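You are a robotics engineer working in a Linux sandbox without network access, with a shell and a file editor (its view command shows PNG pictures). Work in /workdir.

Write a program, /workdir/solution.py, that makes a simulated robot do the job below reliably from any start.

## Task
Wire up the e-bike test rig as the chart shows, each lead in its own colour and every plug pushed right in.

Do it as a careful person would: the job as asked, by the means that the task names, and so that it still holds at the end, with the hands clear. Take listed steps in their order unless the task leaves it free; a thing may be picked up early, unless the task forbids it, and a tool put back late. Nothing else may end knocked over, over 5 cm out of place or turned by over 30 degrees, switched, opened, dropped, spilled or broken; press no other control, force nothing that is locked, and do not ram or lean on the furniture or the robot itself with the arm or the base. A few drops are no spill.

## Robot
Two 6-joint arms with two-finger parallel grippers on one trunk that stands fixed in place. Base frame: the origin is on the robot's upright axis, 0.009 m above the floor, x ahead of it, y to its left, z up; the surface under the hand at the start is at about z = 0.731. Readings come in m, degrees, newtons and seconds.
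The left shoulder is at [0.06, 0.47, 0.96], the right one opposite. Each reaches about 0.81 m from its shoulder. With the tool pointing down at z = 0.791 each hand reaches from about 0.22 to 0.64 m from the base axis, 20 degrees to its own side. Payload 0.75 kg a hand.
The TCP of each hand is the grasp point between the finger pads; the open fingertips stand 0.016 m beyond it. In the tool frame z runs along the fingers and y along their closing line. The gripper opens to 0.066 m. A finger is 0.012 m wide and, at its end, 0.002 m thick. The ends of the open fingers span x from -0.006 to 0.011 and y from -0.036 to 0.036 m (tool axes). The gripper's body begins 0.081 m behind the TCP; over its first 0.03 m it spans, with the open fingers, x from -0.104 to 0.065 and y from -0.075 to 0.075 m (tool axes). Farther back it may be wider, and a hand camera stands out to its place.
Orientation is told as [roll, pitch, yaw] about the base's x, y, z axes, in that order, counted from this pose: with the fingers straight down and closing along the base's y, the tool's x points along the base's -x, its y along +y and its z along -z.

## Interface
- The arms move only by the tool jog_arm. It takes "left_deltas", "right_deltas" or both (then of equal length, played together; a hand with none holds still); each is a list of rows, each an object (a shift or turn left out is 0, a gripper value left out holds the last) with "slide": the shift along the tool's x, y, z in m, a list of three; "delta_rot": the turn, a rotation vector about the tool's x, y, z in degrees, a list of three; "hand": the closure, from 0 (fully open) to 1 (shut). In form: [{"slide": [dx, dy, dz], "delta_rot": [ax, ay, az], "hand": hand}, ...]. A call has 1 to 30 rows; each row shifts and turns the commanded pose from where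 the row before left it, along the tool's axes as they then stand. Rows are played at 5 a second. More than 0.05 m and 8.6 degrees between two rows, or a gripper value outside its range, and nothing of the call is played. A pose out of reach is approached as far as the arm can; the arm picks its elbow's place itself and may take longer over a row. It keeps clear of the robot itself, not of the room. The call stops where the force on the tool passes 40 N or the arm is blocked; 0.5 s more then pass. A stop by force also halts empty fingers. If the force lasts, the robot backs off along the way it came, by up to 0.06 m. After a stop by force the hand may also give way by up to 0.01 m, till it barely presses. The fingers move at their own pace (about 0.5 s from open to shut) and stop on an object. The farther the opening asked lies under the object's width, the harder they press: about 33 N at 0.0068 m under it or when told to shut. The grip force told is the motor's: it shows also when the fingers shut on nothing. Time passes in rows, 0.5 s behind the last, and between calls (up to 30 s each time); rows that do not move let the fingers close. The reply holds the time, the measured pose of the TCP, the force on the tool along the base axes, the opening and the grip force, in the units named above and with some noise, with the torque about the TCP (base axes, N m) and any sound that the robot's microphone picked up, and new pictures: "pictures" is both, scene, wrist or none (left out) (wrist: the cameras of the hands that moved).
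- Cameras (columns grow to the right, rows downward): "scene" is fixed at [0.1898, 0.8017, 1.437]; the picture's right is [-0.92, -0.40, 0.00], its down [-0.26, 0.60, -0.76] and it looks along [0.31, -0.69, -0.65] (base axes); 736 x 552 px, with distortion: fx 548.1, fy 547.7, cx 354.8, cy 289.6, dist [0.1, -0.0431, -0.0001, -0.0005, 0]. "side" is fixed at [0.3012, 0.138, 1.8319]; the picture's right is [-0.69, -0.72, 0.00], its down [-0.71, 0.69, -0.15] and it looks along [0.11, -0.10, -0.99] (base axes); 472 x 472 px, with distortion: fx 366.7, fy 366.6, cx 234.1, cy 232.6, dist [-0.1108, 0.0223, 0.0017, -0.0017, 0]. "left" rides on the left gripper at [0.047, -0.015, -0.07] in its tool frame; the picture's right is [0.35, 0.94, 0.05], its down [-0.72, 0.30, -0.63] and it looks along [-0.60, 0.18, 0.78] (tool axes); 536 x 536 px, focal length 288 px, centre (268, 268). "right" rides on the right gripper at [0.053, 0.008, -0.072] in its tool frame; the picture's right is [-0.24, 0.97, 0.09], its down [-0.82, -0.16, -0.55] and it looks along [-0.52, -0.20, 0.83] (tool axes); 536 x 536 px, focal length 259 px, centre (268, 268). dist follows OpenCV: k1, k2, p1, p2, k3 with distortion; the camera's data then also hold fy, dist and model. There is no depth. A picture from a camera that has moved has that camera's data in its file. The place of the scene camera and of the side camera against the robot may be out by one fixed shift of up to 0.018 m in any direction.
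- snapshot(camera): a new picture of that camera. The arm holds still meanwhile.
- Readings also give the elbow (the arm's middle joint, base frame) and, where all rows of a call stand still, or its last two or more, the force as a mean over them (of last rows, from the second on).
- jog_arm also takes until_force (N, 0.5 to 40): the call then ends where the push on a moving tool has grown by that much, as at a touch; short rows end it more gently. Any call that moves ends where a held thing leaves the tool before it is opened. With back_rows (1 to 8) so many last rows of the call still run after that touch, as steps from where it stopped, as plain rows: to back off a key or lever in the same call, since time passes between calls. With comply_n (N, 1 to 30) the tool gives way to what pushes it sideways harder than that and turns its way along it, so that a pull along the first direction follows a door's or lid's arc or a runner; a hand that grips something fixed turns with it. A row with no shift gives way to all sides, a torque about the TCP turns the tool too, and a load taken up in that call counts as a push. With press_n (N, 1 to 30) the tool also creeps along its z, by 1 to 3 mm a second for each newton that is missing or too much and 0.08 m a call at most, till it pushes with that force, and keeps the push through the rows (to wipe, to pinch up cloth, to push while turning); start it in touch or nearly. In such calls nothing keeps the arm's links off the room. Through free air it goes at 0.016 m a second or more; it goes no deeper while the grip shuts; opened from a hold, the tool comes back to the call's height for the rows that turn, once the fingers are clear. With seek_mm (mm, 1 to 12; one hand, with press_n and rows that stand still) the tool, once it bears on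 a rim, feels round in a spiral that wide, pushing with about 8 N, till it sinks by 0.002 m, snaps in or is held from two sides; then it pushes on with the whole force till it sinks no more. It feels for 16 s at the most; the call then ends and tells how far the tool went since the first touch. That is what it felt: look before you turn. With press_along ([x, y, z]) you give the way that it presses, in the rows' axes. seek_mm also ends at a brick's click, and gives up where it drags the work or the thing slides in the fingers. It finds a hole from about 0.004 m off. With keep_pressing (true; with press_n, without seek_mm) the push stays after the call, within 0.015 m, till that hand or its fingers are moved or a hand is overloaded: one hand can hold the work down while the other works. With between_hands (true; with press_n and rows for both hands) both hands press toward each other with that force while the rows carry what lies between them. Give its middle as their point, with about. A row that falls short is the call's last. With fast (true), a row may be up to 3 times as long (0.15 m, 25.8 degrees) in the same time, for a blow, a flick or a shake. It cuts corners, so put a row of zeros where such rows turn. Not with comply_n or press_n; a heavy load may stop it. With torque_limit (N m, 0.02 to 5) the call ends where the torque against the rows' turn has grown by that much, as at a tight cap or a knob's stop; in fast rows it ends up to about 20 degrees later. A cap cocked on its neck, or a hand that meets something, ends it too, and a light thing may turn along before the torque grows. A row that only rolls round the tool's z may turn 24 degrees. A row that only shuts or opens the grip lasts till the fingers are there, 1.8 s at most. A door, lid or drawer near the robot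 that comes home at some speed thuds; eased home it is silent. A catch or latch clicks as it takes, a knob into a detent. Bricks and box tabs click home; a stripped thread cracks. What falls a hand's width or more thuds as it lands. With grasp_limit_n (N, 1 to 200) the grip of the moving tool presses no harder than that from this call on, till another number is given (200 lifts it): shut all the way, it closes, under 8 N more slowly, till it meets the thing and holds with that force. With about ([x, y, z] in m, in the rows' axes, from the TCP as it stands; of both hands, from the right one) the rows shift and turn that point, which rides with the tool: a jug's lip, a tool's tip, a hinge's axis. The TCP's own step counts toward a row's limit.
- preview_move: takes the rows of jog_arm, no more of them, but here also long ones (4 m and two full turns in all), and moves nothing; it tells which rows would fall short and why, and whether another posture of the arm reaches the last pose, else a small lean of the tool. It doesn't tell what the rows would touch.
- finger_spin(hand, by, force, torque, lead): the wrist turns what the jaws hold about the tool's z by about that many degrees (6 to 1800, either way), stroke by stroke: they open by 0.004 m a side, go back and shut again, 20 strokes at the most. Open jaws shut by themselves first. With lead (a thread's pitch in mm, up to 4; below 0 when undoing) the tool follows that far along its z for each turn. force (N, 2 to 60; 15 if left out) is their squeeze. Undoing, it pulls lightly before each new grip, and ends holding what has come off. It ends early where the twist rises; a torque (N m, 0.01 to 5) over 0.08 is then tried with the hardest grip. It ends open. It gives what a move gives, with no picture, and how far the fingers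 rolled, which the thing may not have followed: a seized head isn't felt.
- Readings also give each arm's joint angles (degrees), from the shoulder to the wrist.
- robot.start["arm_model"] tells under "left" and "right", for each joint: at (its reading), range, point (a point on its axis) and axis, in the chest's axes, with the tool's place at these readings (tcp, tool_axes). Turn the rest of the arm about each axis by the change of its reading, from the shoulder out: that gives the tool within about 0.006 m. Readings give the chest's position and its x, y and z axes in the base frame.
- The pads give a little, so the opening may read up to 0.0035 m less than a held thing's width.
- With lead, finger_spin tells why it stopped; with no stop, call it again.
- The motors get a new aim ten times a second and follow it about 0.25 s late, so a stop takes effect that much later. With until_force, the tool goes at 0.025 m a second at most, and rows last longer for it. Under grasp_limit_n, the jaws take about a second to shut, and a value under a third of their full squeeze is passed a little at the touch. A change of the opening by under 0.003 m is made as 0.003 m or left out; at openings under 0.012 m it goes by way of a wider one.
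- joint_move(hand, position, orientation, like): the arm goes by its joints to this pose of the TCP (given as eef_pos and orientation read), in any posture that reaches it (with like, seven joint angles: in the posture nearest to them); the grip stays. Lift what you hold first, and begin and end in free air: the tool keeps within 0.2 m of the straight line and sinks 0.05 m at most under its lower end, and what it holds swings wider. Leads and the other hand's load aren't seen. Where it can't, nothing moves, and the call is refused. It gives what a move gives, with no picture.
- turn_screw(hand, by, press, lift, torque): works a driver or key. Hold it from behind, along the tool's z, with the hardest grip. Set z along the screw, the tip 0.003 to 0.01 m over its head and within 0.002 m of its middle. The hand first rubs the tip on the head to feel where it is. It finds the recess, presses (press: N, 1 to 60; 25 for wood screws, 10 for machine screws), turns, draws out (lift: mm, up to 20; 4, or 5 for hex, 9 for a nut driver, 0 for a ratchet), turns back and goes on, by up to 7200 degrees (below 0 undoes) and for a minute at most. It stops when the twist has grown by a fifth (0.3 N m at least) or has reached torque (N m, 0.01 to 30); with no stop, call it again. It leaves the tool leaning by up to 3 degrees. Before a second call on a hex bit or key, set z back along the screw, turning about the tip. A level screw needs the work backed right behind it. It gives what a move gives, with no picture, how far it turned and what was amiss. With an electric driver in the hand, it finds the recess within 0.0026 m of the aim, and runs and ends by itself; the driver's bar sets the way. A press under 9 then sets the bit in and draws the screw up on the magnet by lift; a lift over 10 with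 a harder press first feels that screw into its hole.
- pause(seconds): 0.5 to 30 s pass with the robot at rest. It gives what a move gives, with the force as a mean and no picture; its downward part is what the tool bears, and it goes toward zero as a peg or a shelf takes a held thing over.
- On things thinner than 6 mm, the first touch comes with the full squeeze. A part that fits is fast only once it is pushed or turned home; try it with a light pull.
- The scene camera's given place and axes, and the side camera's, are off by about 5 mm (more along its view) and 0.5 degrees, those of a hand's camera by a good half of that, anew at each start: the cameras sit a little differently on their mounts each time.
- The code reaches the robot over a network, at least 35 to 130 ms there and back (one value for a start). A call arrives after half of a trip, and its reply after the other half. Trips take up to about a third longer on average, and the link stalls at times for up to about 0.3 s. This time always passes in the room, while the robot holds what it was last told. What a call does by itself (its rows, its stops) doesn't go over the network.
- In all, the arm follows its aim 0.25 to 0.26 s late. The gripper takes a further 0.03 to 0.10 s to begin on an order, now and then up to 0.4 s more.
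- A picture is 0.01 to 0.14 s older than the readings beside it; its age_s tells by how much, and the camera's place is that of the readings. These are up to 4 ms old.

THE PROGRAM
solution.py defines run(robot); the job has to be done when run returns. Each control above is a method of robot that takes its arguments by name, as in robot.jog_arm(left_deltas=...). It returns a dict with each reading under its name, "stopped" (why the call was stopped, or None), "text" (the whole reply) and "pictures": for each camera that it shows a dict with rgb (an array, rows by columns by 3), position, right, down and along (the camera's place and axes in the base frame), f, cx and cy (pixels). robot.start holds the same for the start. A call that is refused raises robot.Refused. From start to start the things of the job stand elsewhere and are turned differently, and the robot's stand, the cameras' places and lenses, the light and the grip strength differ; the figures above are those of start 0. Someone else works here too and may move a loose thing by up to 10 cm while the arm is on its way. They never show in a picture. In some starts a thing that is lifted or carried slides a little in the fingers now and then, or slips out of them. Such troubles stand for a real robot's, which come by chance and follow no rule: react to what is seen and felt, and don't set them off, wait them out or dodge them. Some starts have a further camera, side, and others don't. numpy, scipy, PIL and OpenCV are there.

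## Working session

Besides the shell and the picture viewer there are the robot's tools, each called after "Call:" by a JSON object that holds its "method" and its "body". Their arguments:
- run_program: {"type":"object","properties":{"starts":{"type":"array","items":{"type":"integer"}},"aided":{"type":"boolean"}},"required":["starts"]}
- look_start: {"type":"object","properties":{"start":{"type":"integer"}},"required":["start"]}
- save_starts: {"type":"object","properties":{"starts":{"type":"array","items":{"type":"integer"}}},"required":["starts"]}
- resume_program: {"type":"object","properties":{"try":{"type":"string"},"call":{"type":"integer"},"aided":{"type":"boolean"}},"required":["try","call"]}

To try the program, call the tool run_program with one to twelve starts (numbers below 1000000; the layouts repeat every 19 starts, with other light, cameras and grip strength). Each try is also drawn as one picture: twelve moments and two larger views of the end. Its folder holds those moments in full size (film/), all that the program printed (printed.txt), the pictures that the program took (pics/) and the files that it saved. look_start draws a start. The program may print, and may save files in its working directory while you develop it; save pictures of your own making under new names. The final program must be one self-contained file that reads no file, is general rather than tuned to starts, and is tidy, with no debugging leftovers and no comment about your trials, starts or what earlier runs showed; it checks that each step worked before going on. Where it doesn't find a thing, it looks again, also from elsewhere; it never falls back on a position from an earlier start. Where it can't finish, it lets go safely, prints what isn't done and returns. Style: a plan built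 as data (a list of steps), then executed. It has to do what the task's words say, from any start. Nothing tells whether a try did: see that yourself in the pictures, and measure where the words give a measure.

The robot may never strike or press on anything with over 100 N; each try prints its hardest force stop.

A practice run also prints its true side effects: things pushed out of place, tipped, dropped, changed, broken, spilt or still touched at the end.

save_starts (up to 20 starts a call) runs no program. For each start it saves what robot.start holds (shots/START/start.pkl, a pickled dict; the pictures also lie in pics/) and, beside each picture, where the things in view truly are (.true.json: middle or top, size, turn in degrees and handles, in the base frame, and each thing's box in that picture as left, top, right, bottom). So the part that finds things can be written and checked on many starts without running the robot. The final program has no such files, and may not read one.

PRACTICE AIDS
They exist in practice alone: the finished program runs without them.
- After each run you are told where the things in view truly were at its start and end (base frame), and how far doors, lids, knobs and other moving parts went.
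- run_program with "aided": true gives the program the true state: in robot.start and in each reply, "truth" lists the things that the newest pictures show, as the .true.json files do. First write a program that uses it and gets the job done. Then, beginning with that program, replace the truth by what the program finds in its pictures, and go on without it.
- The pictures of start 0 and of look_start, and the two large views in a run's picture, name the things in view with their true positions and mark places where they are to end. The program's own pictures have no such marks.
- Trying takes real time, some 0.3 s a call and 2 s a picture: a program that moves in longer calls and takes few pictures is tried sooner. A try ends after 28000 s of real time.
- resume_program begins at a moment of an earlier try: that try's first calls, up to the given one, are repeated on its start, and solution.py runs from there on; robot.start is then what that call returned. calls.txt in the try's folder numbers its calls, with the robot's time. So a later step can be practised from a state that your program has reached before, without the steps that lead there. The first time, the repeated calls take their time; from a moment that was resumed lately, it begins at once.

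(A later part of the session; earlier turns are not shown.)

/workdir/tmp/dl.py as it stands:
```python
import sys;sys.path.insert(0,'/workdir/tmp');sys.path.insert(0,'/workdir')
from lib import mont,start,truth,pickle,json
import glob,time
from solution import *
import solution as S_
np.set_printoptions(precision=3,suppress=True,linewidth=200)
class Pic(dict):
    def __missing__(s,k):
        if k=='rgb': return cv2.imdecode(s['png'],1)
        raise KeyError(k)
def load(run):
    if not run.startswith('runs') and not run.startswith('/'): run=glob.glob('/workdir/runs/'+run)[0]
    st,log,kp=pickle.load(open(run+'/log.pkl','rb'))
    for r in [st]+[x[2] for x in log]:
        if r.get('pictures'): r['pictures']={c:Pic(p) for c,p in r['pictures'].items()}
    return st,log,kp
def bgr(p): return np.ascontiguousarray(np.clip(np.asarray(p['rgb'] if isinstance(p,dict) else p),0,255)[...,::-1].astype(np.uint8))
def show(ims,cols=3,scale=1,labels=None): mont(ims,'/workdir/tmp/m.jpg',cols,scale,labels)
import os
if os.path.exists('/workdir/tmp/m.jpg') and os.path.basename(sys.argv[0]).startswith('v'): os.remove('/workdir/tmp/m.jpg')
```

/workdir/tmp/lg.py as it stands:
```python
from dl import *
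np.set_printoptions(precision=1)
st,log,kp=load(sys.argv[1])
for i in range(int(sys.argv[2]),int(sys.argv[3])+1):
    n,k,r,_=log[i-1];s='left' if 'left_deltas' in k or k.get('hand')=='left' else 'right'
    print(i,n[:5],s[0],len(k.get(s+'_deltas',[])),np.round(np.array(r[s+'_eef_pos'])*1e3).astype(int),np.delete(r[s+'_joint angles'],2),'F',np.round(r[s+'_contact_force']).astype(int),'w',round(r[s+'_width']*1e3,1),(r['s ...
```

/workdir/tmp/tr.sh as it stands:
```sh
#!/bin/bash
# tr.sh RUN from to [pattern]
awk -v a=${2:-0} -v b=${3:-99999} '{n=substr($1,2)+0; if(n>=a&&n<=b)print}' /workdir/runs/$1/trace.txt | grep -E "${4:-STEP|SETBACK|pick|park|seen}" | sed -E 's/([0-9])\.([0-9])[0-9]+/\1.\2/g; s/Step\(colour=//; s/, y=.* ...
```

```bash
cd /workdir && cat src/80_insert.py src/90_plan.py
```

```text
# ----------------------------------------------------------------- plugging in

MOUTH_DEPTH = 0.0008  # from here on the socket holds the pin's tip from the sides
TAPER_DEPTH = 0.0017  # a pin that stops short of this has missed the socket
STAYING_DEPTH = 0.005  # from here on a plug stays in the socket by itself
SAGGING_DEPTH = 0.007  # short of this, it may hang askew
PUSH_STEP = 0.0012
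LEEWAY = -0.0014, -0.0004  # of the body's height over the socket's axis; with its tail up, it jams
FORCE_STEP, FORCE_LIMIT, PULL_LIMIT, LIFT_LIMIT = 1.8, 33, 30, 4  # newtons


def home_depth(cell, step):
    """How deep the step's plug must be seen to be in. One that was heard to snap in is judged less strictly."""
    return PIN_LENGTH - 0.0007 * (step.y in cell.latched)


def socket_pose(held, y, depth, roll, rise=0.0):
    """The hand's pose that puts the held plug's pin this deep into the socket at y."""
    return laying_pose(held, plugged(held.colour, y, depth), roll).shifted(rise * Z)


def entries(cell, step, arm, held):
    """The postures, each with the hand's roll, from which the held plug can be pushed into its socket.

    The camera judges the plug best if it lies in the fingers at a middling tilt.
    """
    hold = (max(abs(np.arcsin(held.axis[2]) / DEG - 30) - 11, 0) / 1.5) ** 2
    for roll in np.arange(-49, 50, 7) * DEG:
        home = socket_pose(held, step.y, PIN_LENGTH, roll)
        for strain, q, _ in arm.postures(home, socket_pose(held, step.y, -0.04, roll, CARRY_Z)):
            if clearance(arm, home, Grip().opening, cell.filled.keys() - {step.y}) > 0.001:
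                yield Choice(strain + hold + (roll / (12 * DEG)) ** 2, q, roll)


def carry(cell, step, q, heading, goals, last_heading=0.0):
    """The best of the goals for a plug that is held in this posture with this heading.

    Once the lead's other end is plugged in, a turn the wrong way round would put a loop into it.
    """
    free_side = np.sign(step.y - step.other_y) * 110 * DEG
    wanted = wrap(last_heading - free_side) - wrap(heading - free_side)

    def cost(goal):
        turned = winding(q, goal.q)
        looped = step.other_y in cell.filled and abs(turned - wanted) > np.pi
        return 25 * looped + (turned / (130 * DEG)) ** 2 + 0.5 * (q[4] * goal.q[4] < 0)

    return cheapest(goal.plus(cost(goal)) for goal in goals)


def push(cell, arm, plug, y, roll, rise=0.0):
    """Push the held plug, last seen as given, straight on into the socket until it snaps.

    The arm is soft and the plug pivots easily in the fingers. So the hand goes in short steps, is
    steered back towards the socket's axis after each, and pushes harder only while the plug sticks.
    """
    held = plug.moved(arm.tool.inv())
    q, lead, aim, force, lift = arm.q, arm.lead(), plug.tip[0], 0.0, 0.0
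    deepest, idle, since_snap = aim, 0, 0
    for _ in range(70):
        plug = held.moved(arm.tool)
        depth = plug.tip[0]
        deepest, idle = (depth, 0) if depth > deepest + 0.0005 else (deepest, idle + 1)
        missed = depth < TAPER_DEPTH and (force > 6 or idle > 9)
        strained = max(-arm.force @ arm.rig.R[:, 0], 0.7 * force) > FORCE_LIMIT
        trace("push", force, plug.tip * 1e3 - y * 1e3 * Y, arm.rig.R.T @ arm.force, np.r_[plug.middle[1:] * 1e3 - (y * 1e3, 0), lift])
        if missed or strained or depth > PIN_LENGTH + 0.001 or since_snap > 2:
            break
        height = rise * np.interp(depth, (0.003, 0.006), (1, 0.4))
        off_axis, stride = (plug.middle - (0, y, height))[1:], PUSH_STEP
        if max(depth, deepest) < MOUTH_DEPTH:
            lead += 0.5 * (q - arm.q)
            stride *= 0.4 if np.linalg.norm(off_axis) > 0.0008 - 0.2 * depth else 1
        else:
            too_high = off_axis[1] - np.clip(off_axis[1], *LEEWAY)
            lift = np.clip(lift - 500 * too_high, -LIFT_LIMIT, LIFT_LIMIT)
            if aim - depth > 0.0005:
                force += FORCE_STEP * np.interp(abs(too_high), (0.0005, 0.0015), (1, 0.3))
        aim = min(aim + 0.0005, depth) + stride
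        q = arm.joints_for(socket_pose(held, y, aim, roll, height), arm.q)
        cell.play(arm, arm.rows([arm.linkage.forward(q + lead + arm.give(held.tip, force, lift))[0]], 0.15))
        since_snap += cell.snap


def depth_held(cell, arm):
    """Look how deep the held plug's pin is in its socket."""
    return see_held(arm, cell.view(arm, cell.play(arm, [STILL], look=True), learn=False), trust=0.4).tip[0]


def try_push(cell, arm, plug, y, *aim):
    """Push the held plug and tell how deep its pin then is."""
    cell.snap = False
    with suppress(Setback):
        push(cell, arm, plug, y, *aim)
    if cell.snap:
        cell.latched.add(y)
        return PIN_LENGTH
    return depth_held(cell, arm)


def depth_seen(view, step):
    """How deep a plug of the step's colour is in its socket; zero if the view shows none there."""
    plug = clearest(fit_plug(view, plugged(step.colour, step.y, depth), (0.004, 0.001, 0.0007, 0.03, 0.02), 0.003)
                    for depth in (PIN_LENGTH, STAYING_DEPTH))
    trace("seen", step.colour, step.y, plug.share, plug.tip * 1e3 - step.y * 1e3 * Y, plug.axis[1:] / DEG)
    keep("plug", tuple(plug))
    return max(plug.tip[0], 0) if plug.share > 0.5 and abs(plug.tip[1] - step.y) < 0.003 else 0


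def leave(cell, step, arm):
    """Leave the held plug in the socket, draw the hand back and see that the plug is right in."""
    cell.filled[step.y] = step.colour
    let_go(cell, arm)
    view = cell.move(arm, arm.tool.shifted(0.045 * Z - 0.025 * X), pace=0.3, look=True)
    if depth_seen(view, step) < home_depth(cell, step):
        raise Setback("the plug is not right in")


def plug_in(cell, step, arm):
    """Take the held plug to its socket, push it in and leave it there. After a miss, aim higher or lower."""
    choice = carry(cell, step, arm.q, arm.held.moved(arm.tool).heading, entries(cell, step, arm, arm.held))
    see_held(arm, cell.travel(arm, choice, pace=0.7, look=True), trust=0.6)
    y, roll = step.y, choice.what
    cell.latched.discard(y)
    trace("entry", choice.cost, roll / DEG, choice.q / DEG)
    for rise in (0.0003, -0.002, 0.0025, 0.0045):
        cell.move(arm, socket_pose(arm.held, y, -0.026, roll, rise + 0.006),
                  socket_pose(arm.held, y, -0.014, roll, rise + 0.003), pace=0.25)
        view = cell.move(arm, socket_pose(arm.held, y, -0.007, roll, rise + 0.001), pace=0.08, look=True)
        if try_push(cell, arm, see_held(arm, view, trust=0.3), y, roll, rise) > STAYING_DEPTH:
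            return leave(cell, step, arm)
        ease_off(cell, arm)
        cell.move(arm, arm.tool.shifted(-0.02 * X), pace=0.15)
        if arm.astray:
            cell.resync(arm)
    raise Setback("the plug did not go into the socket")


def pull_out(cell, step, arm):
    """Draw the held plug back out of the step's socket."""
    ease_off(cell, arm)
    eased = arm.q + arm.lead()
    for force in np.arange(4, PULL_LIMIT, FORCE_STEP):
        if arm.tool(arm.held.tip)[0] > -0.002:
            cell.play(arm, arm.rows([arm.linkage.forward(eased + arm.give(arm.held.tip, -force))[0]], 0.15))
    ease_off(cell, arm)
    if depth_held(cell, arm) > 0:
        raise Setback("the plug sticks half way in")
    del cell.filled[step.y]


def press_home(cell, step, afresh):
    """Look closely at a plug that was left in its socket; if need be, take hold of it and push it home.

    With afresh, one that stands well out is drawn out and put in anew.
    """
    holds = [in_hand(plugged(step.colour, step.y), Grip(tilt * DEG, along=-0.006)) for tilt in (25, 35, 18)]
    choice = cheapest(Choice(cost + k, q, (arm, held, roll)) for arm, (k, held) in product(cell.arms, enumerate(holds))
                      for cost, q, roll in entries(cell, step, arm, held))
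    if choice.cost == np.inf:
        raise Setback("no hand reaches the socket")
    y, (arm, held, roll) = step.y, choice.what
    depth = depth_seen(cell.travel(arm, choice, opening=Grip().opening, look=True), step)
    if not depth:
        del cell.filled[y]
        cell.hints[step.colour] = y
        raise Setback("the plug has come out of the socket")
    if depth < home_depth(cell, step):
        cell.move(arm, socket_pose(held, y, depth - 0.012, roll, 0.012), pace=0.25)
        cell.move(arm, socket_pose(held, y, depth, roll, -0.0025 * (depth < SAGGING_DEPTH)), pace=0.08)
        arm.held, arm.taken = held, plugged(step.colour, y)
        with suppress(Setback):
            view = cell.view(arm, cell.play(arm, [{"hand": 1}, STILL], look=True), learn=False)
            seen = see_held(arm, view)
            sag = min(seen.middle[2] + 0.001, 0) * 1.3
            depth = try_push(cell, arm, plugged(step.colour, y, seen.tip[0]).shifted(sag * Z), y, roll)
            if afresh and depth < PIN_LENGTH - 0.0017:
                pull_out(cell, step, arm)
        (leave if y in cell.filled else plug_in)(cell, step, arm)


# -------------------------------------------------------------------- the plan

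Pick = namedtuple("Pick", "arm plug grip direct")  # if not direct, the plug is first laid down elsewhere
DETOUR_COST = 5
LEANS = [(tilt * DEG, roll * DEG) for tilt, roll in product((25, 12, 0, 35), (0, -10, 10, -20, 20, -28, 28))]
BODY_HOLDS = ((-0.003, 0.024), (-0.003, 0.02))
CORD_HOLDS = ((-0.04, 0.018), (-0.06, 0.02), (-0.09, 0.022), (-0.12, 0.022))


class Step(namedtuple("Step", "colour socket y other_y")):
    """One plug to put into the socket at y. Its lead's other end goes to other_y."""

    @property
    def middle(self):
        return (self.y + self.other_y) / 2


def hangs_over(plug):
    """Whether this is just the point where a cord goes over the table's edge."""
    return not plug.share and from_edge(plug.middle) < 0.02


def choose_pick(cell, step, plug, by_cord):
    """With which hand and how to take the plug for this step. What has been tried before counts as worse."""
    def picks(arm, grips, direct):
        first = next(iter(grips))
        target = straightened(cell, plug, first)
        crowd = crowding(cell, target, first)
        for grip, cost in grips.items():
            hold = 0.5 * crowd if target is plug else 1.5 * crowd + 3 + (grip.roll / (12 * DEG)) ** 2
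            hold += 5 * (1 - plug.share)
            for strain, q, _ in descents(cell, arm, grip_pose(target, grip), target, grip.opening):
                repeats = sum(np.abs(q - before.q).max() < 9 * DEG for before in tried)
                yield Choice(cost + hold - 60 * grip.along + strain + 2 * repeats ** 2, q, Pick(arm, plug, grip, direct))

    def onward(choice, limit):
        arm, _, grip, direct = choice.what
        if direct:
            return carry(cell, step, choice.q, plug.heading, usual_entries(cell, step, arm, grip.tilt))
        target, least = straightened(cell, plug, grip), cheapest(ways_in(cell, step)).cost
        return parking(cell, step, arm, in_hand(target, grip), choice.q, target, limit - least).plus(least)

    tried = [choice for earlier, choice in cell.picks if earlier == step]
    detour = DETOUR_COST + 2 * sum(not choice.what.direct for choice in tried[-1:])
    choices, best = [], Choice()
    for arm in cell.arms:
        choices += [] if by_cord else picks(arm, FIRM_GRIPS, True)
        for hold in CORD_HOLDS + (() if by_cord else BODY_HOLDS):
            grips = [Grip(*leaning, *hold) for leaning in LEANS]
            choices.append(cheapest(picks(arm, {grip: detour + lean(grip) for grip in grips}, False)))
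    for choice in sorted(choices, key=lambda choice: choice.cost):
        if choice.cost < best.cost:
            best = cheapest([best, choice.plus(onward(choice, best.cost - choice.cost).cost)])
    return best


def seen_again(cell, view, plug):
    """The plug as this closer view shows it, if it does."""
    if not plug.share:
        cell.leads[cell.leads == COLOURS.index(plug.colour)] = -1
    plugs = [near for near in loose_plugs(cell, view) if near.colour == plug.colour]
    plugs += [] if plug.share else cord_ends(cell, plug.colour)
    return min((near for near in plugs if apart(near.middle, plug.middle) < (0.03 if plug.share else 0.06)),
               key=lambda near: apart(near.middle, plug.middle) + (not near.share), default=None)


def fetch(cell, step, by_cord):
    """Pick up the handier of the lead's loose plugs, after a close look at it. Returns how it was taken."""
    if cheapest(ways_in(cell, step)).cost == np.inf:
        raise Setback("no hand reaches the socket")
    plug = None
    for last in (False, False, True):
        choice = cheapest(choose_pick(cell, step, end, by_cord or hangs_over(end))
                          for end in ([plug] if plug else find_plugs(cell, step.colour)))
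        if choice.cost == np.inf:
            raise Setback("no hand can take the plug where it lies")
        arm, expected, grip, direct = choice.what
        trace("pick", choice.cost, arm.side, expected.middle * 1e3, expected.heading / DEG, np.array(grip[:3]) / (DEG, DEG, 1e-3), direct, choice.q / DEG)
        plug = seen_again(cell, cell.travel(arm, choice, opening=HOVER_OPENING, look=True), expected)
        if not plug and (last or grip.along < CORD_ALONG):
            plug = expected
        if plug and apart(plug.middle, expected.middle) < 0.016 and apart(plug.axis, expected.axis) < 0.3:
            cell.picks.append((step, choice))
            view = pick_up(cell, arm, plug, grip)
            if direct and entangled(view, see_held(arm, view)):
                raise Snag("another lead is caught in the fingers")
            if hangs_over(plug) and cell.anchors(step.colour):
                haul(cell, step, arm)
            return choice.what
    raise Setback("the plug was not where it had been seen")


def connect(cell, step, afresh):
    """Bring a plug to the step's socket, by way of the table if it lies badly or has to change hands.

    With afresh, it is first drawn into the open by its cord.
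    """
    if step.y in cell.filled:
        return press_home(cell, step, afresh)
    for by_cord in (afresh, False, False, False):
        arm, plug, grip, direct = fetch(cell, step, by_cord)
        if not direct:
            put_down(cell, step, arm)
            continue
        if step.other_y not in cell.filled:
            spot = landing(cell, step)
            hoist(cell, arm, carry(cell, step, arm.q, plug.heading, usual_entries(cell, step, arm, grip.tilt)).q, spot)
            cell.hints[step.colour] = spot[1]
        retilt(cell, step, arm)
        plug_in(cell, step, arm)
        if step.other_y in cell.filled:
            look_at_table(cell, step.middle)
        return
    raise Setback("the plug could not be brought within reach of the socket")


def free_hands(cell, step, caught):
    """After a setback, lay down what a hand still holds: on a free spot or, if it is caught, where it is."""
    for arm in cell.arms:
        aloft = arm.held and step.y not in cell.filled and arm.tool(arm.held.middle)[2] > LYING_Z + 0.015
        if aloft and arm.width > 0.001:
            at_socket = apart(arm.tool(arm.held.tip), step.y * Y) < 0.015
            with suppress(Setback):
                ease_off(cell, arm)
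                cell.move(arm, arm.tool.shifted(-np.clip(arm.tool.p[0] + 0.09, 0, 0.05) * X), pace=0.2)
                if not caught and (grips_plug(arm) or not at_socket):
                    at_socket = False
                    put_down(cell, step, arm)
            if at_socket:
                cell.filled[step.y] = step.colour
            with suppress(Setback):
                if arm.held:
                    sink = min(clearance(arm, arm.tool, arm.width), arm.tool.p[2] - TABLE_Z - FINGERTIP - 0.005)
                    cell.move(arm, arm.tool.shifted(-sink * Z), pace=0.2)
        if arm.held:
            with suppress(Setback):
                leave_lying(cell, step, arm)


def carry_out(cell, step):
    """Try to do one step, a few times over if need be."""
    for cached in (tilted_entries, ways_in, prospect):
        cached.cache_clear()
    for afresh in (False, False, True, False, False, True, False):
        try:
            trace("STEP", step)
            return connect(cell, step, afresh)
        except Setback as setback:
            trace("SETBACK", setback)
            cell.troubles[step] = setback
            free_hands(cell, step, caught=isinstance(setback, Snag))


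def inspect(cell, plan):
    """Look along the sockets. Returns the steps whose plugs are not seen to be right in."""
    done = set()
    for step in sorted(plan, key=lambda step: step.y):
        if step not in done and step.y in cell.filled:
            with suppress(Setback):
                view = cell.look_at((-0.01, step.y, 0), 0.25 * X - Z, 0.19, (-40, -20, 0, 20, 40, 160, 180, 200))
                done.update(near for near in plan
                            if abs(near.y - step.y) < 0.09 and depth_seen(view, near) >= home_depth(cell, near))
    return [step for step in plan if step not in done]


def lead_steps(ends, *sockets):
    """A lead's two steps, beginning with the socket that is nearer to it."""
    (first_y, first), (second_y, second) = sorted(sockets, key=lambda socket: abs(socket[0] - ends[0].middle[1]))
    return Step(ends[0].colour, first, first_y, second_y), Step(ends[0].colour, second, second_y, first_y)


def burial(step, later, ends):
    """How badly the step's lead, once plugged in, lies over the lead with these ends that goes in later.

    Over a plug it is in the fingers' way; a cord that has to go to the rig's other side may catch on it.
    """
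    half, angles = abs(step.y - step.other_y) / 2, np.linspace(0, np.pi, 40)
    loop = np.c_[-0.045 - (1.2 * LEG - 0.6 * half) * np.sin(angles),
                 step.middle + half * np.cos(angles), np.full(len(angles), LYING_Z)]
    drag = 2 if step.middle * later.middle < 0 else 0.3
    cost = 0
    for plug in ends:
        leg = plug.middle - np.outer(np.linspace(0, LEG, 20), plug.axis)
        covered = np.exp(-(apart(leg[:, None], loop).min(axis=1) / 0.03) ** 2)
        cost += covered[0] + drag * np.max(covered * np.linspace(1, 0.3, len(leg)))
    return cost


def make_plan(cell):
    """One step for each plug, the leads in the order in which they bury one another least."""
    find_rig(cell)
    ports = dict(zip(read_labels(cell), BLOCK_Y))
    for arm in cell.arms:
        tune(cell, arm)
    plugs, ends, steps = [], {}, {}
    for y in (-0.29, 0, 0.29):
        with suppress(Setback):
            plugs = distinct(plugs + look_at_table(cell, y))
    for k, (colour, port) in enumerate(read_chart(cell)):
        ends[colour] = [plug for plug in plugs if plug.colour == colour][:2] or find_plugs(cell, colour)
        cell.hints[colour] = ends[colour][0].middle[1]
        steps[colour] = lead_steps(ends[colour], (CONTROLLER_Y[k], f"controller {k + 1}"), (ports[port], port))
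    harm = {(first, later): burial(steps[first][0], steps[later][0], ends[later]) + 2 * ends[later][0].middle[0]
            for first, later in permutations(steps, 2)}
    order = min(permutations(steps), key=lambda order: sum(harm[pair] for pair in combinations(order, 2)))
    trace("order", order, *[(pair, round(burial(steps[pair[0]][0], steps[pair[1]][0], ends[pair[1]]), 1)) for pair in combinations(order, 2) if harm[pair] > 0])
    return [step for colour in order for step in steps[colour]]


def run(robot):
    cell = Cell(robot)
    try:
        plan = make_plan(cell)
    except Setback as setback:
        print(f"Nothing is wired: {setback}.")
        return
    undone = plan
    for _ in range(4):
        for step in undone:
            carry_out(cell, step)
        undone = inspect(cell, plan)
        if not undone:
            break
    for arm in cell.arms:
        with suppress(Setback):
            cell.rest(arm)
    for step in undone:
        print(f"Not done: {step.colour} lead to {step.socket} ({cell.troubles.get(step, 'not seen right in')}).")
    print(f"{len(plan) - len(undone)} of {len(plan)} plugs are right in.")
```

```bash
cd /workdir && cat src/85_park.py
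```

```text
# ------------------------------------------------- laying a plug down on its way

RETILT_COST = 4
SPAN = 0.27  # between the plugs of a lead that is laid out slack
HOIST_Z, TOUCHDOWN_Z = 0.51, 0.38  # held this high by one end, a lead hangs clear, or its other end lies on the table
RELAY_COST = 45  # of a spot from which a plug would have to be moved once more


def lean(grip):
    return ((grip.tilt - Grip().tilt) / (12 * DEG)) ** 2 + (grip.roll / (10 * DEG)) ** 2


# The grips that are good enough to push a plug in with, and their costs.
FIRM_GRIPS = {grip: lean(grip) + (grip.roll / (14 * DEG)) ** 4
              for grip in (Grip(tilt * DEG, roll * DEG, Grip().along if tilt > 15 else 0.002)
                           for roll, tilt in product((0, -9, 9, -18, 18, -26, 26), (25, 19, 31, 12, 37, 0)))}


@lru_cache(None)
def tilted_entries(cell, step, arm, tilt):
    return list(entries(cell, step, arm, in_hand(Plug(step.colour, LYING_Z * Z, X), Grip(tilt))))


def steeper(tilt):
    return [other for other in np.array([25, 32, 38]) * DEG if other > tilt + 3 * DEG]


def retilted_entries(cell, step, arm, tilt):
    return [goal.plus(RETILT_COST) for other in steeper(tilt) for goal in tilted_entries(cell, step, arm, other)]


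def usual_entries(cell, step, arm, tilt):
    return tilted_entries(cell, step, arm, tilt) + retilted_entries(cell, step, arm, tilt)


def other_leads(cell, colour):
    return (cell.leads >= 0) & (cell.leads != COLOURS.index(colour))


def cramped(cell, colour, middles, axes):
    """For plugs of this colour that lie with these middles and axes, the cost of other leads close by."""
    room = on_grid(cv2.distanceTransform(np.uint8(~other_leads(cell, colour)), cv2.DIST_L2, 3) * GRID_STEP,
                   middles[:, None] + np.array([[-0.03], [-0.008], [0.008], [0.02]]) * axes[:, None])
    return 2 * np.maximum(1 - room / (0.01, 0.025, 0.025, 0.012), 0).sum(axis=1)


def leave_lying(cell, step, arm):
    cell.hints[step.colour] = arm.tool(arm.held.middle)[1]
    let_go(cell, arm)


def retilt(cell, step, arm):
    """If the socket calls for more tilt, hold the plug softly and let the table turn it in the fingers."""
    def best(goals, last_heading=0.0):
        return carry(cell, step, arm.q, arm.held.moved(arm.tool).heading, goals, last_heading)

    def settings():
        x, aside, headings = np.array(list(product(np.arange(-0.2, -0.07, 0.03), np.linspace(-0.075, 0.075, 7),
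                                                   (-0.5, 0, 0.5)))).T
        middles = np.c_[x, step.y + aside, np.full(len(x), LYING_Z)]
        costs = 3 * cramped(cell, step.colour, middles, direction(headings))
        costs += 15 * apart(middles, step.other_y * Y) - 10 * x
        for middle, heading, cost in zip(middles, headings, costs):
            spot = Plug(step.colour, middle, direction(heading))
            for wanted in steeper(tilt):
                grip = Grip(wanted + 6 * DEG, opening=0.018)  # the plug does not turn quite all the way
                way = best(descents(cell, arm, grip_pose(spot, grip), spot, grip.opening), heading)
                if way.cost < np.inf:
                    onward = carry(cell, step, way.q, heading, tilted_entries(cell, step, arm, wanted))
                    yield Choice(cost + way.cost + onward.cost + lean(grip) / 4, way.q, (spot, grip))

    for reluctance in (0, 3):
        tilt = np.arcsin(arm.held.axis[2])
        as_it_is, retilted = best(entries(cell, step, arm, arm.held)), best(retilted_entries(cell, step, arm, tilt))
        choice = cheapest(settings() if retilted.cost + reluctance < as_it_is.cost else ())
        if choice.cost == np.inf:
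            return
        cell.travel(arm, choice, pace=0.7)
        spot, grip = choice.what
        pose = grip_pose(spot, grip)
        trace("retilt", choice.cost, pose.p * 1e3, spot.heading / DEG, grip.tilt / DEG)
        free = lower(cell, arm, pose.shifted(0.005 * Z))
        cell.play(arm, [{"hand": 1}], grasp_limit_n=SOFT_SQUEEZE)
        settle(cell, arm, pose, free)
        see_held(arm, take(cell, arm, spot, grip))


@lru_cache(None)
def ways_in(cell, step):
    """For each hand and firm grip, what it costs at the least to put the step's plug in with them."""
    return [Choice(cost + cheapest(usual_entries(cell, step, arm, grip.tilt)).cost, what=(arm, grip))
            for (grip, cost), arm in product(FIRM_GRIPS.items(), cell.arms)]


@lru_cache(None)
def prospect(cell, step, x, y, heading):
    """How much worse than at best a plug that lies there can be taken to the step's socket."""
    spot = Plug(step.colour, np.array([x, y, LYING_Z]), direction(heading))
    least = cheapest(ways_in(cell, step)).cost
    best = least + RELAY_COST + 60 * apart(spot.middle, (-0.12, step.y, 0))
    for cost, _, (arm, grip) in ways_in(cell, step):
        if cost < best:
            for strain, q, _ in descents(cell, arm, grip_pose(spot, grip), spot, grip.opening):
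                entry = carry(cell, step, q, heading, usual_entries(cell, step, arm, grip.tilt))
                best = min(best, FIRM_GRIPS[grip] + strain + entry.cost)
    return best - least


def off_middle(points):
    """The cost of these points for a plug that comes down only about there."""
    return ((points[..., 0] + 0.15) / 0.035) ** 2 + (np.maximum(np.abs(points[..., 1]) - 0.27, 0) / 0.03) ** 2


def resting_spots(cell, step, plug):
    """Ways for this plug to lie elsewhere, each pointing as its lead would hold it there, and their costs.

    The rest of the lead is to stay on the table.
    """
    if not cell.anchors(plug.colour):
        middles, axes = np.array(list(product(GRID[140:261:30, 110:891:30].reshape(-1, 3),
                                              direction(np.array([-105, -90, -70, 70, 90, 105]) * DEG)))).swapaxes(0, 1)
        costs = off_middle(middles - SPAN * axes)
    for anchor in cell.anchors(plug.colour):
        middles = GRID[110:291:15, 110:891:15].reshape(-1, 3)
        bends = plug.middle - LEG * plug.axis - np.outer(0.3 * apart(middles, plug.middle), X)
        bends[:, 2] = LYING_Z
        for _ in range(20):
            bends = anchor + 0.85 * LEG * unit(middles + LEG * unit(bends - middles) - anchor)
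        axes = unit(middles - bends)
        costs = np.interp(apart(middles, anchor), np.array([1.5, 1.85, 1.86]) * LEG, (0, 8, np.inf))
        costs += 0.3 * np.arccos(axes[:, 0]) ** 2 + (from_edge(middles - LEG * axes).clip(max=0) / 0.02) ** 2
        costs += 4 * apart(middles, plug.middle) + 5 * np.abs(middles[:, 1] - step.y)
    costs += cramped(cell, plug.colour, middles, axes) + ((middles[:, 0] + 0.14) / 0.05) ** 2
    costs += (np.maximum(np.abs(middles[:, 1]) - 0.33, 0) / 0.04) ** 2
    return [Choice(costs[k], what=Plug(plug.colour, middles[k], axes[k])) for k in np.argsort(costs)]


def landing(cell, step):
    """Where the lead's other plug should come to lie while this step's goes to its socket."""
    crowd = cv2.GaussianBlur(np.float32(other_leads(cell, step.colour)), (0, 0), 0.035 / GRID_STEP)
    points, crowds = GRID[150:231:20, 160:841:20].reshape(-1, 3), crowd[150:231:20, 160:841:20].ravel()
    outward = points - (-0.045, step.y, LYING_Z)
    costs = 30 * crowds + off_middle(points) + ((np.linalg.norm(outward, axis=1) - SPAN) / 0.04) ** 2
    second = step._replace(y=step.other_y, other_y=step.y)
    return points[min(np.argsort(costs)[:24], key=lambda k: costs[k] + 3 * (outward[k, 1] * (second.y - step.y) < 0)
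                      + prospect(cell, second, *points[k, :2], np.arctan2(outward[k, 1], outward[k, 0])) / 2)]


def hoist(cell, arm, q, spot):
    """Draw the held lead up, out of and clear of all others, and let its far end down on the spot.

    On the way up, the wrist turns as it is in the posture q.
    """
    x, y, _ = arm.tool.p
    cell.rest(cell.arms[arm is cell.arms[0]])
    for point in ((x - 0.13) / 2, y, HOIST_Z / 2), (-0.13, y, HOIST_Z), (*spot[:2], HOIST_Z), (*spot[:2], TOUCHDOWN_Z):
        for bend in np.arange(70, 20, -8) * DEG * np.sign(q[4]):
            aloft = arm.linkage.reach(np.r_[arm.q[:3], q[3], bend, q[5]], arm.rig(point), rounds=20)
            if aloft[2] > arm.linkage.crank + 30 * DEG:
                break
        cell.fly(arm, aloft, pace=0.5)
        trace("hoist", np.array(point) * 1e3, arm.tool.p * 1e3, arm.q / DEG)


def parking(cell, step, arm, held, q, start, limit=np.inf):
    """The best pose, if its cost is under the limit, in which to lay down a plug that was taken up at start."""
    best, heading = Choice(), held.moved(arm.tool_at(q)).heading
    for cost, _, spot in resting_spots(cell, step, start):
        for roll in np.array([0, -12, 12, -24, 24]) * DEG:
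            rolled = cost + (roll / (10 * DEG)) ** 2
            if rolled >= limit:
                break
            pose = laying_pose(held, spot, roll)
            laying = carry(cell, step, q, heading, descents(cell, arm, pose, spot, Grip().opening), spot.heading)
            if rolled + laying.cost < limit:
                x, y, _ = spot.middle
                recoil = 0.015 * round(np.clip((start.middle[1] - y) / 0.06, -2, 2))
                onward = prospect(cell, step, x, round(y + recoil, 3), round(spot.heading / 0.15) * 0.15)
                if rolled + laying.cost + onward < limit:
                    limit = rolled + laying.cost + onward
                    best = Choice(limit, laying.q, pose)
    return best


def put_down(cell, step, arm):
    """Lay the held plug on a free spot, from which it can be taken to the step's socket."""
    choice = parking(cell, step, arm, arm.held, arm.q, arm.taken)
    if choice.cost == np.inf:
        raise Setback("there is no spot for the plug")
    pose, spot = choice.what, arm.held.moved(choice.what)
    if not cell.anchors(step.colour):
        hoist(cell, arm, choice.q, spot.middle - SPAN * spot.axis)
    cell.travel(arm, choice, pace=0.7)
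    trace("park", choice.cost, arm.held.moved(pose).middle * 1e3, arm.held.moved(pose).heading / DEG, choice.q / DEG)
    lower(cell, arm, pose.shifted(0.002 * Z))
    leave_lying(cell, step, arm)
    cell.move(arm, pose.shifted(0.06 * Z), pace=0.3)


def haul(cell, step, arm):
    """Lift the held cord towards the rig, so that a plug which hangs over the table's edge comes up."""
    anchor, = cell.anchors(step.colour)
    arm.held = arm.held.shifted(max(2 * LEG - apart(anchor, arm.taken.middle), 0) * arm.held.axis)
    plug = arm.held.moved(arm.tool)
    heading = -np.sign(anchor[1]) * np.pi / 2

    def lifts():
        for slant, swing in product((0.3, 0.6, 1, 1.5), (0, -0.5, 0.5)):
            pose = Pose(anchor + apart(anchor, arm.tool.p) * unit(Z - 0.3 * X + (slant - 0.3) * direction(heading)),
                        about(Z, heading + swing - plug.heading) @ arm.tool.R)
            if clearance(arm, pose, 0, cell.filled) > 0.01:
                yield from (choice.plus(3 * slant + abs(swing)) for choice in arm.postures(pose))

    choice = carry(cell, step, arm.q, plug.heading, lifts(), heading)
    trace("haul", choice)
    cell.travel(arm, choice, pace=0.4)
```

```bash
cd /workdir/tmp && grep -E "SETBACK|STEP" ../runs/039_start1013/trace.txt | cut -c1-130 | tail -42; ./tr.sh ../runs/039_start1013 420 530 'loose|pick|grasp|SETBACK|held' 260 40
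```

```text
#25 STEP Step(colour='orange', socket='controller 5', y=np.float64(-0.059879999999999996), other_y=-0.3548)
#67 STEP Step(colour='orange', socket='THROTTLE', y=-0.3548, other_y=np.float64(-0.059879999999999996))
#109 STEP Step(colour='yellow', socket='controller 1', y=np.float64(0.0998), other_y=0.1848)
#152 STEP Step(colour='yellow', socket='HEADLAMP', y=0.1848, other_y=np.float64(0.0998))
#196 STEP Step(colour='purple', socket='TAIL LAMP', y=-0.2698, other_y=np.float64(0.01996))
#246 SETBACK the plug is not right in
#246 STEP Step(colour='purple', socket='TAIL LAMP', y=-0.2698, other_y=np.float64(0.01996))
#269 STEP Step(colour='purple', socket='controller 3', y=np.float64(0.01996), other_y=-0.2698)
#310 STEP Step(colour='blue', socket='controller 6', y=np.float64(-0.0998), other_y=-0.1848)
#357 STEP Step(colour='blue', socket='HORN', y=-0.1848, other_y=np.float64(-0.0998))
#397 STEP Step(colour='green', socket='DISPLAY', y=0.2698, other_y=np.float64(-0.01996))
#444 STEP Step(colour='green', socket='controller 4', y=np.float64(-0.01996), other_y=0.2698)
#460 SETBACK the left arm did not follow
#465 STEP Step(colour='green', socket='controller 4', y=np.float64(-0.01996), other_y=0.2698)
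#497 SETBACK another lead is caught in the fingers
#502 STEP Step(colour='green', socket='controller 4', y=np.float64(-0.01996), other_y=0.2698)
#511 SETBACK the fingers did not get the lead
#513 STEP Step(colour='green', socket='controller 4', y=np.float64(-0.01996), other_y=0.2698)
#593 SETBACK another lead is caught in the fingers
#598 STEP Step(colour='green', socket='controller 4', y=np.float64(-0.01996), other_y=0.2698)
#628 SETBACK another lead is caught in the fingers
#633 STEP Step(colour='green', socket='controller 4', y=np.float64(-0.01996), other_y=0.2698)
#644 SETBACK the fingers did not get the lead
#646 STEP Step(colour='green', socket='controller 4', y=np.float64(-0.01996), other_y=0.2698)
#668 SETBACK another lead is caught in the fingers
#673 STEP Step(colour='red', socket='controller 2', y=np.float64(0.059879999999999996), other_y=0.3548)
#742 STEP Step(colour='red', socket='BRAKE', y=0.3548, other_y=np.float64(0.059879999999999996))
#791 SETBACK the plug is not right in
#791 STEP Step(colour='red', socket='BRAKE', y=0.3548, other_y=np.float64(0.059879999999999996))
#815 STEP Step(colour='green', socket='controller 4', y=np.float64(-0.01996), other_y=0.2698)
#831 SETBACK another lead is caught in the fingers
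#836 STEP Step(colour='green', socket='controller 4', y=np.float64(-0.01996), other_y=0.2698)
#848 SETBACK the plug does not lie right in the fingers
#858 STEP Step(colour='green', socket='controller 4', y=np.float64(-0.01996), other_y=0.2698)
#871 SETBACK the fingers did not get the lead
#873 STEP Step(colour='green', socket='controller 4', y=np.float64(-0.01996), other_y=0.2698)
#889 SETBACK the left arm cannot reach there
#894 STEP Step(colour='green', socket='controller 4', y=np.float64(-0.01996), other_y=0.2698)
#950 SETBACK the plug is not right in
#950 STEP Step(colour='green', socket='controller 4', y=np.float64(-0.01996), other_y=0.2698)
#1025 SETBACK the plug is not right in
#1025 STEP Step(colour='green', socket='controller 4', y=np.float64(-0.01996), other_y=0.2698)
#445 loose green(-126,123,-28.7,37,0,53%)
#446 loose
#447 loose
#449 loose red(-268,-390,-32.3,-79,0,100%) red(-220,-380,-32.3,-75,0,100%)
#451 loose green(-130,119,-28.4,40,0,67%)
#451 pick 6.1 left [-130.1 119.3 -28.4] 40.2 [25.0 0.0 -3.0] True [-48.6 31.5 96.7 27.4 55.6 71.2]
#452 loose green(-129,118,-26.5,44,-0,54%)
#457 grasp -8.0 30.0 11.4
#458 held 0.8 [5.6 1.2 12.4] [41.8 0.0 39.1] tip [-119.1 125.9 26.2] [38.4 -17.6] w 11.6
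#460 SETBACK the left arm did not follow
#467 loose
#468 loose
#469 loose
#471 loose red(-268,-390,-32.8,-79,0,100%) red(-220,-381,-32.1,-75,0,100%)
#473 loose
#474 loose
#475 loose
#476 loose
#478 loose red(-220,-381,-32.3,-75,0,89%)
#480 loose
#481 loose
#483 loose
#485 loose
#487 loose red(-220,-381,-33.2,-76,0,93%) red(-268,-390,-33.1,-79,0,92%)
#489 loose
#489 pick 22.0 left [-63.0 109.0 -28.5] 36.9 [31.0 0.0 -3.0] True [-45.6 39.4 84.0 33.6 58.4 75.7]
#490 loose
#490 pick 10.1 left [-78.1 80.1 -28.5] 34.4 [25.0 0.0 -3.0] True [-46.8 39.6 81.3 26.1 58.7 81.9]
#491 loose
#496 grasp -0.5 30.0 11.2
#497 held 0.7 [3.1 -0.1 4.7] [33.3 -0.0 46.5] tip [-78.7 81.3 26.2] [25.8 -27.9] w 11.2
#497 SETBACK another lead is caught in the fingers
#504 loose red(-220,-381,-30.2,-75,-0,90%)
#505 loose green(-90,82,-21.6,28,-24,81%)
#505 pick 16.0 left [-89.9 81.8 -21.6] 28.2 [35.0 0.0 -40.0] False [-55.7 36.5 91.5 39.6 56.8 68.9]
#506 loose
#511 grasp -45.0 30.0 0.0
#511 SETBACK the fingers did not get the lead
#515 loose
#517 loose
```

```bash
cd /workdir/tmp && cat v.py | head -20; python3 lg.py 039_start1013 396 466 | cut -c1-170 | grep -v "rows 1 " | head -50
```

```text
from dl import *
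st,log,kp=load(sys.argv[1]);ims=[];lab=[]
for a in sys.argv[4:]:
    i=int(a.rstrip('lrs'));h=list(log[i-1][2]['pictures'])[0]
    im=bgr(log[i-1][2]['pictures'][h]);ims.append(im);lab.append(a)
show(ims,int(sys.argv[2]),float(sys.argv[3]),lab)
396 jog_a r 7 [534 -92 823] [  44.2   49.6   60.6  -21.2   55.1 -127.8] F [ 6  5 -2] w 24.1 
397 jog_a r 6 [425 -35 985] [  54.7   32.6   59.   -14.2   72.5 -144. ] F [ 1  1 -2] w 66.0 
398 jog_a r 14 [ 356 -429  978] [  7.7  -8.7 115.7   0.1  73.3   7.7] F [5 1 0] w 66.0 
399 jog_a l 5 [437 408 985] [ 3.5 17.4 83.7 11.4 96.9 25.4] F [-5 -1 -2] w 66.0 
400 jog_a l 5 [441 210 984] [26.7 29.8 64.4 18.1 98.6 49.3] F [-2  2  0] w 66.0 
401 jog_a l 7 [338 370 814] [ 21.7  22.5 114.2  -3.   67.1  -8.3] F [ 2 -1  2] w 36.0 
402 jog_a l 6 [312 383 766] [ 21.1  26.5 121.3  -3.2  56.2  -7.9] F [ 1 -1  1] w 29.9 
403 jog_a l 4 [311 383 751] [ 21.1  29.4 120.8  -3.2  54.4  -7.6] F [-3  1  2] w 29.9 
404 jog_a l 2 [311 382 747] [ 21.2  30.1 120.7  -3.2  53.9  -7.5] F [-2  1  2] w 29.9 
405 jog_a l 2 [311 382 744] [ 21.2  30.4 120.6  -3.3  53.6  -7. ] F [-2  1  8] w 29.9 
406 jog_a l 2 [311 382 744] [ 21.3  30.4 120.6  -3.3  53.6  -7. ] F [-3  1  9] w 11.2 
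407 jog_a l 8 [329 371 811] [ 21.7  21.9 116.   -2.5  66.2  -8. ] F [ 2  1 -3] w 11.2 
408 jog_a l 30 [377 382 988] [  25.2   -7.5  114.2  -17.4   69.1 -121.8] F [ 0  0 -3] w 11.2 
409 jog_a l 6 [ 385  383 1020] [  26.   -10.6  112.1  -20.1   69.6 -141.7] F [ 0 -1 -2] w 11.2 
410 jog_a l 12 [ 444  381 1272] [  22.4  -14.9   78.3  -19.9   69.7 -142.1] F [-3  1 -4] w 11.2 
411 jog_a l 12 [ 429  122 1276] [  50.6    7.    53.8  -19.9   70.1 -141.6] F [-3  5 -5] w 11.2 
412 jog_a l 7 [ 430  120 1144] [  50.8    9.7   69.5  -20.5   69.4 -141.6] F [0 0 1] w 11.2 
413 jog_a l 15 [497 362 807] [  16.7   22.6  116.2  -21.4   18.  -139.9] F [ 0 -1  2] w 11.2 
414 jog_a l 5 [522 364 779] [  15.4   29.6  111.3  -23.5   15.1 -139.1] F [-4  1  1] w 11.2 
415 jog_a l 4 [528 366 776] [  15.1   30.6  109.9  -23.6   15.5 -139.5] F [-3  2  2] w 11.2 
416 jog_a l 1 [529 367 776] [  15.    30.7  109.9  -24.5   15.4 -138.3] F [-1  0  1] w 11.2 
417 jog_a l 1 [529 369 776] [  14.7   30.7  109.9  -24.4   15.4 -138.5] F [-3  1  1] w 11.2 
418 jog_a l 1 [529 369 774] [  14.7   31.   109.8  -24.4   15.4 -138.6] F [-3  1  2] w 11.2 
419 jog_a l 1 [532 368 775] [  14.6   31.   109.8  -24.5   14.5 -138.8] F [-1  0  3] w 11.2 
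420 jog_a l 1 [532 368 775] [  14.6   31.   109.8  -24.6   14.4 -138.6] F [-2  2  1] w 11.2 
421 jog_a l 1 [532 369 775] [  14.6   31.3  109.3  -24.2   15.1 -139.3] F [-4  1  1] w 11.2 
422 jog_a l 1 [534 369 775] [  14.6   31.4  109.   -24.4   15.3 -138.7] F [-2  0  1] w 11.2 
423 jog_a l 1 [535 368 775] [  14.5   31.5  108.6  -22.6   15.7 -140.7] F [-4  1  2] w 11.2 
424 jog_a l 1 [537 370 775] [  14.3   31.7  108.2  -22.1   15.8 -141.4] F [-3  2  1] w 11.2 
425 jog_a l 1 [538 370 775] [  14.3   31.9  108.   -22.1   15.8 -141.4] F [-4  0  2] w 11.2 
426 jog_a l 1 [538 370 774] [  14.3   31.9  108.   -22.1   15.8 -141.4] F [-2  1  1] w 11.2 
427 jog_a l 1 [538 370 775] [  14.3   31.9  107.9  -22.7   15.9 -141.1] F [-5  0  2] w 11.2 
428 jog_a l 1 [539 370 775] [  14.3   31.9  107.8  -22.6   15.9 -141.1] F [-8  0  1] w 11.2 
429 jog_a l 1 [539 370 775] [  14.3   32.   107.7  -22.2   15.9 -141.5] F [-8  1  1] w 11.2 
430 jog_a l 1 [539 369 774] [  14.3   32.1  107.7  -22.4   15.9 -141.2] F [-7 -1  0] w 11.2 
431 jog_a l 1 [540 369 774] [  14.3   32.1  107.5  -21.9   16.  -141.8] F [-11   1   0] w 11.2 
432 jog_a l 1 [541 369 774] [  14.3   32.4  107.2  -22.5   16.1 -141.2] F [-10   0  -1] w 11.2 
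433 jog_a l 1 [542 369 774] [  14.3   32.5  107.   -22.4   16.3 -141.3] F [-13   1   1] w 11.2 
434 jog_a l 1 [542 369 774] [  14.1   32.5  106.9  -21.    16.2 -143. ] F [-14   0   0] w 11.2 
435 jog_a l 1 [542 369 774] [  14.1   32.5  106.9  -21.4   16.1 -142.5] F [-14   0  -1] w 11.2 
436 jog_a l 1 [543 369 774] [  14.2   32.6  106.7  -22.1   16.2 -141.7] F [-12   0  -4] w 11.2 
437 jog_a l 1 [543 369 774] [  14.2   32.6  106.7  -22.3   16.2 -141.6] F [-15   0  -3] w 11.2 
438 jog_a l 1 [545 369 774] [  14.1   32.8  106.3  -21.4   16.3 -142.8] F [-13  -1  -5] w 11.2 
439 jog_a l 1 [547 369 774] [  14.    33.   106.   -21.1   16.3 -142.8] F [-14   1  -6] w 11.2 
440 jog_a l 1 [547 369 774] [  14.    33.   105.8  -20.7   16.6 -143.1] F [-20   0   0] w 11.2 
441 jog_a l 1 [547 369 774] [  14.    33.1  105.5  -19.9   17.  -143.8] F [-22   1   1] w 11.2 
442 jog_a l 2 [547 369 774] [  14.    33.1  105.2  -18.8   17.8 -144.8] F [-6  2 -1] w 11.2 
443 jog_a l 1 [549 368 776] [  14.    33.1  105.   -19.1   17.7 -144.5] F [-1  1  1] w 24.1 
444 jog_a l 6 [527 366 823] [  15.1   23.9  109.9  -16.    21.6 -146.9] F [ 4 -1 -3] w 24.1 
445 jog_a l 7 [390  78 970] [ 60.   27.6  72.  -27.5  76.5 -92.6] F [-3  5  0] w 66.0 
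```

```bash
cd /workdir/tmp && python3 v.py 039_start1013 3 1 400 445 451 452 458 467 491 497 505; python3 lg.py 039_start1013 457 466 | cut -c1-170; grep -E '^#(459|460|461|462|463|464|465) ' ../runs/039_start1013/trace.txt | cut -c1-220
```

```text
457 jog_a l 2 [430 201 743] [ 45.7  41.9  94.3 -30.9  48.8 -65.4] F [-1  0  6] w 11.4 
458 jog_a l 9 [425 198 804] [ 46.3  34.2  94.2 -27.4  56.2 -68.9] F [ 5  2 -5] w 11.6 
459 jog_a l 13 [530 150 784] [ 45.1  45.7  83.3 -54.6  41.1 -83.3] F [-7 21 -1] w 11.6 
460 joint l 0 [533 157 784] [ 44.4  45.7  83.3 -54.2  41.6 -83.3] F [ 0  3 -1] w 11.2 
461 jog_a l 1 [535 160 785] [ 44.2  45.7  83.2 -54.2  42.1 -83.3] F [-1  2 -2] w 11.2 
462 jog_a l 7 [485 164 786] [ 48.3  40.3  94.1 -58.4  42.  -73.6] F [ 3 -3 -2] w 11.2 
463 jog_a l 7 [483 167 748] [ 48.3  45.1  94.  -63.1  39.9 -67. ] F [-2  3  3] w 11.2 
464 jog_a l 1 [484 167 750] [ 48.2  45.1  93.6 -62.7  40.3 -67.4] F [0 1 1] w 11.2 
465 jog_a l 1 [485 167 750] [ 48.2  45.1  93.6 -62.8  40.4 -67.4] F [-1  0 -1] w 24.3 
466 jog_a l 4 [486 172 803] [ 47.7  37.9  94.7 -56.4  43.5 -75.5] F [ 3 -1 -4] w 24.5 
#460 SETBACK the left arm did not follow
#462 slack left lead [-0.34 -1.96 -0.37 0.01 0.23 0.18] way --+++- miss [0.74 4.08 1.37 -0.21 -0.13 0.24]
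#463 slack left lead [-0.01 -0.20 -0.94 -0.27 -0.09 0.46] way 0+-+-- miss [-1.51 2.04 1.58 -0.17 -0.11 0.16]
#465 STEP Step(colour='green', socket='controller 4', y=np.float64(-0.01996), other_y=0.2698)
```

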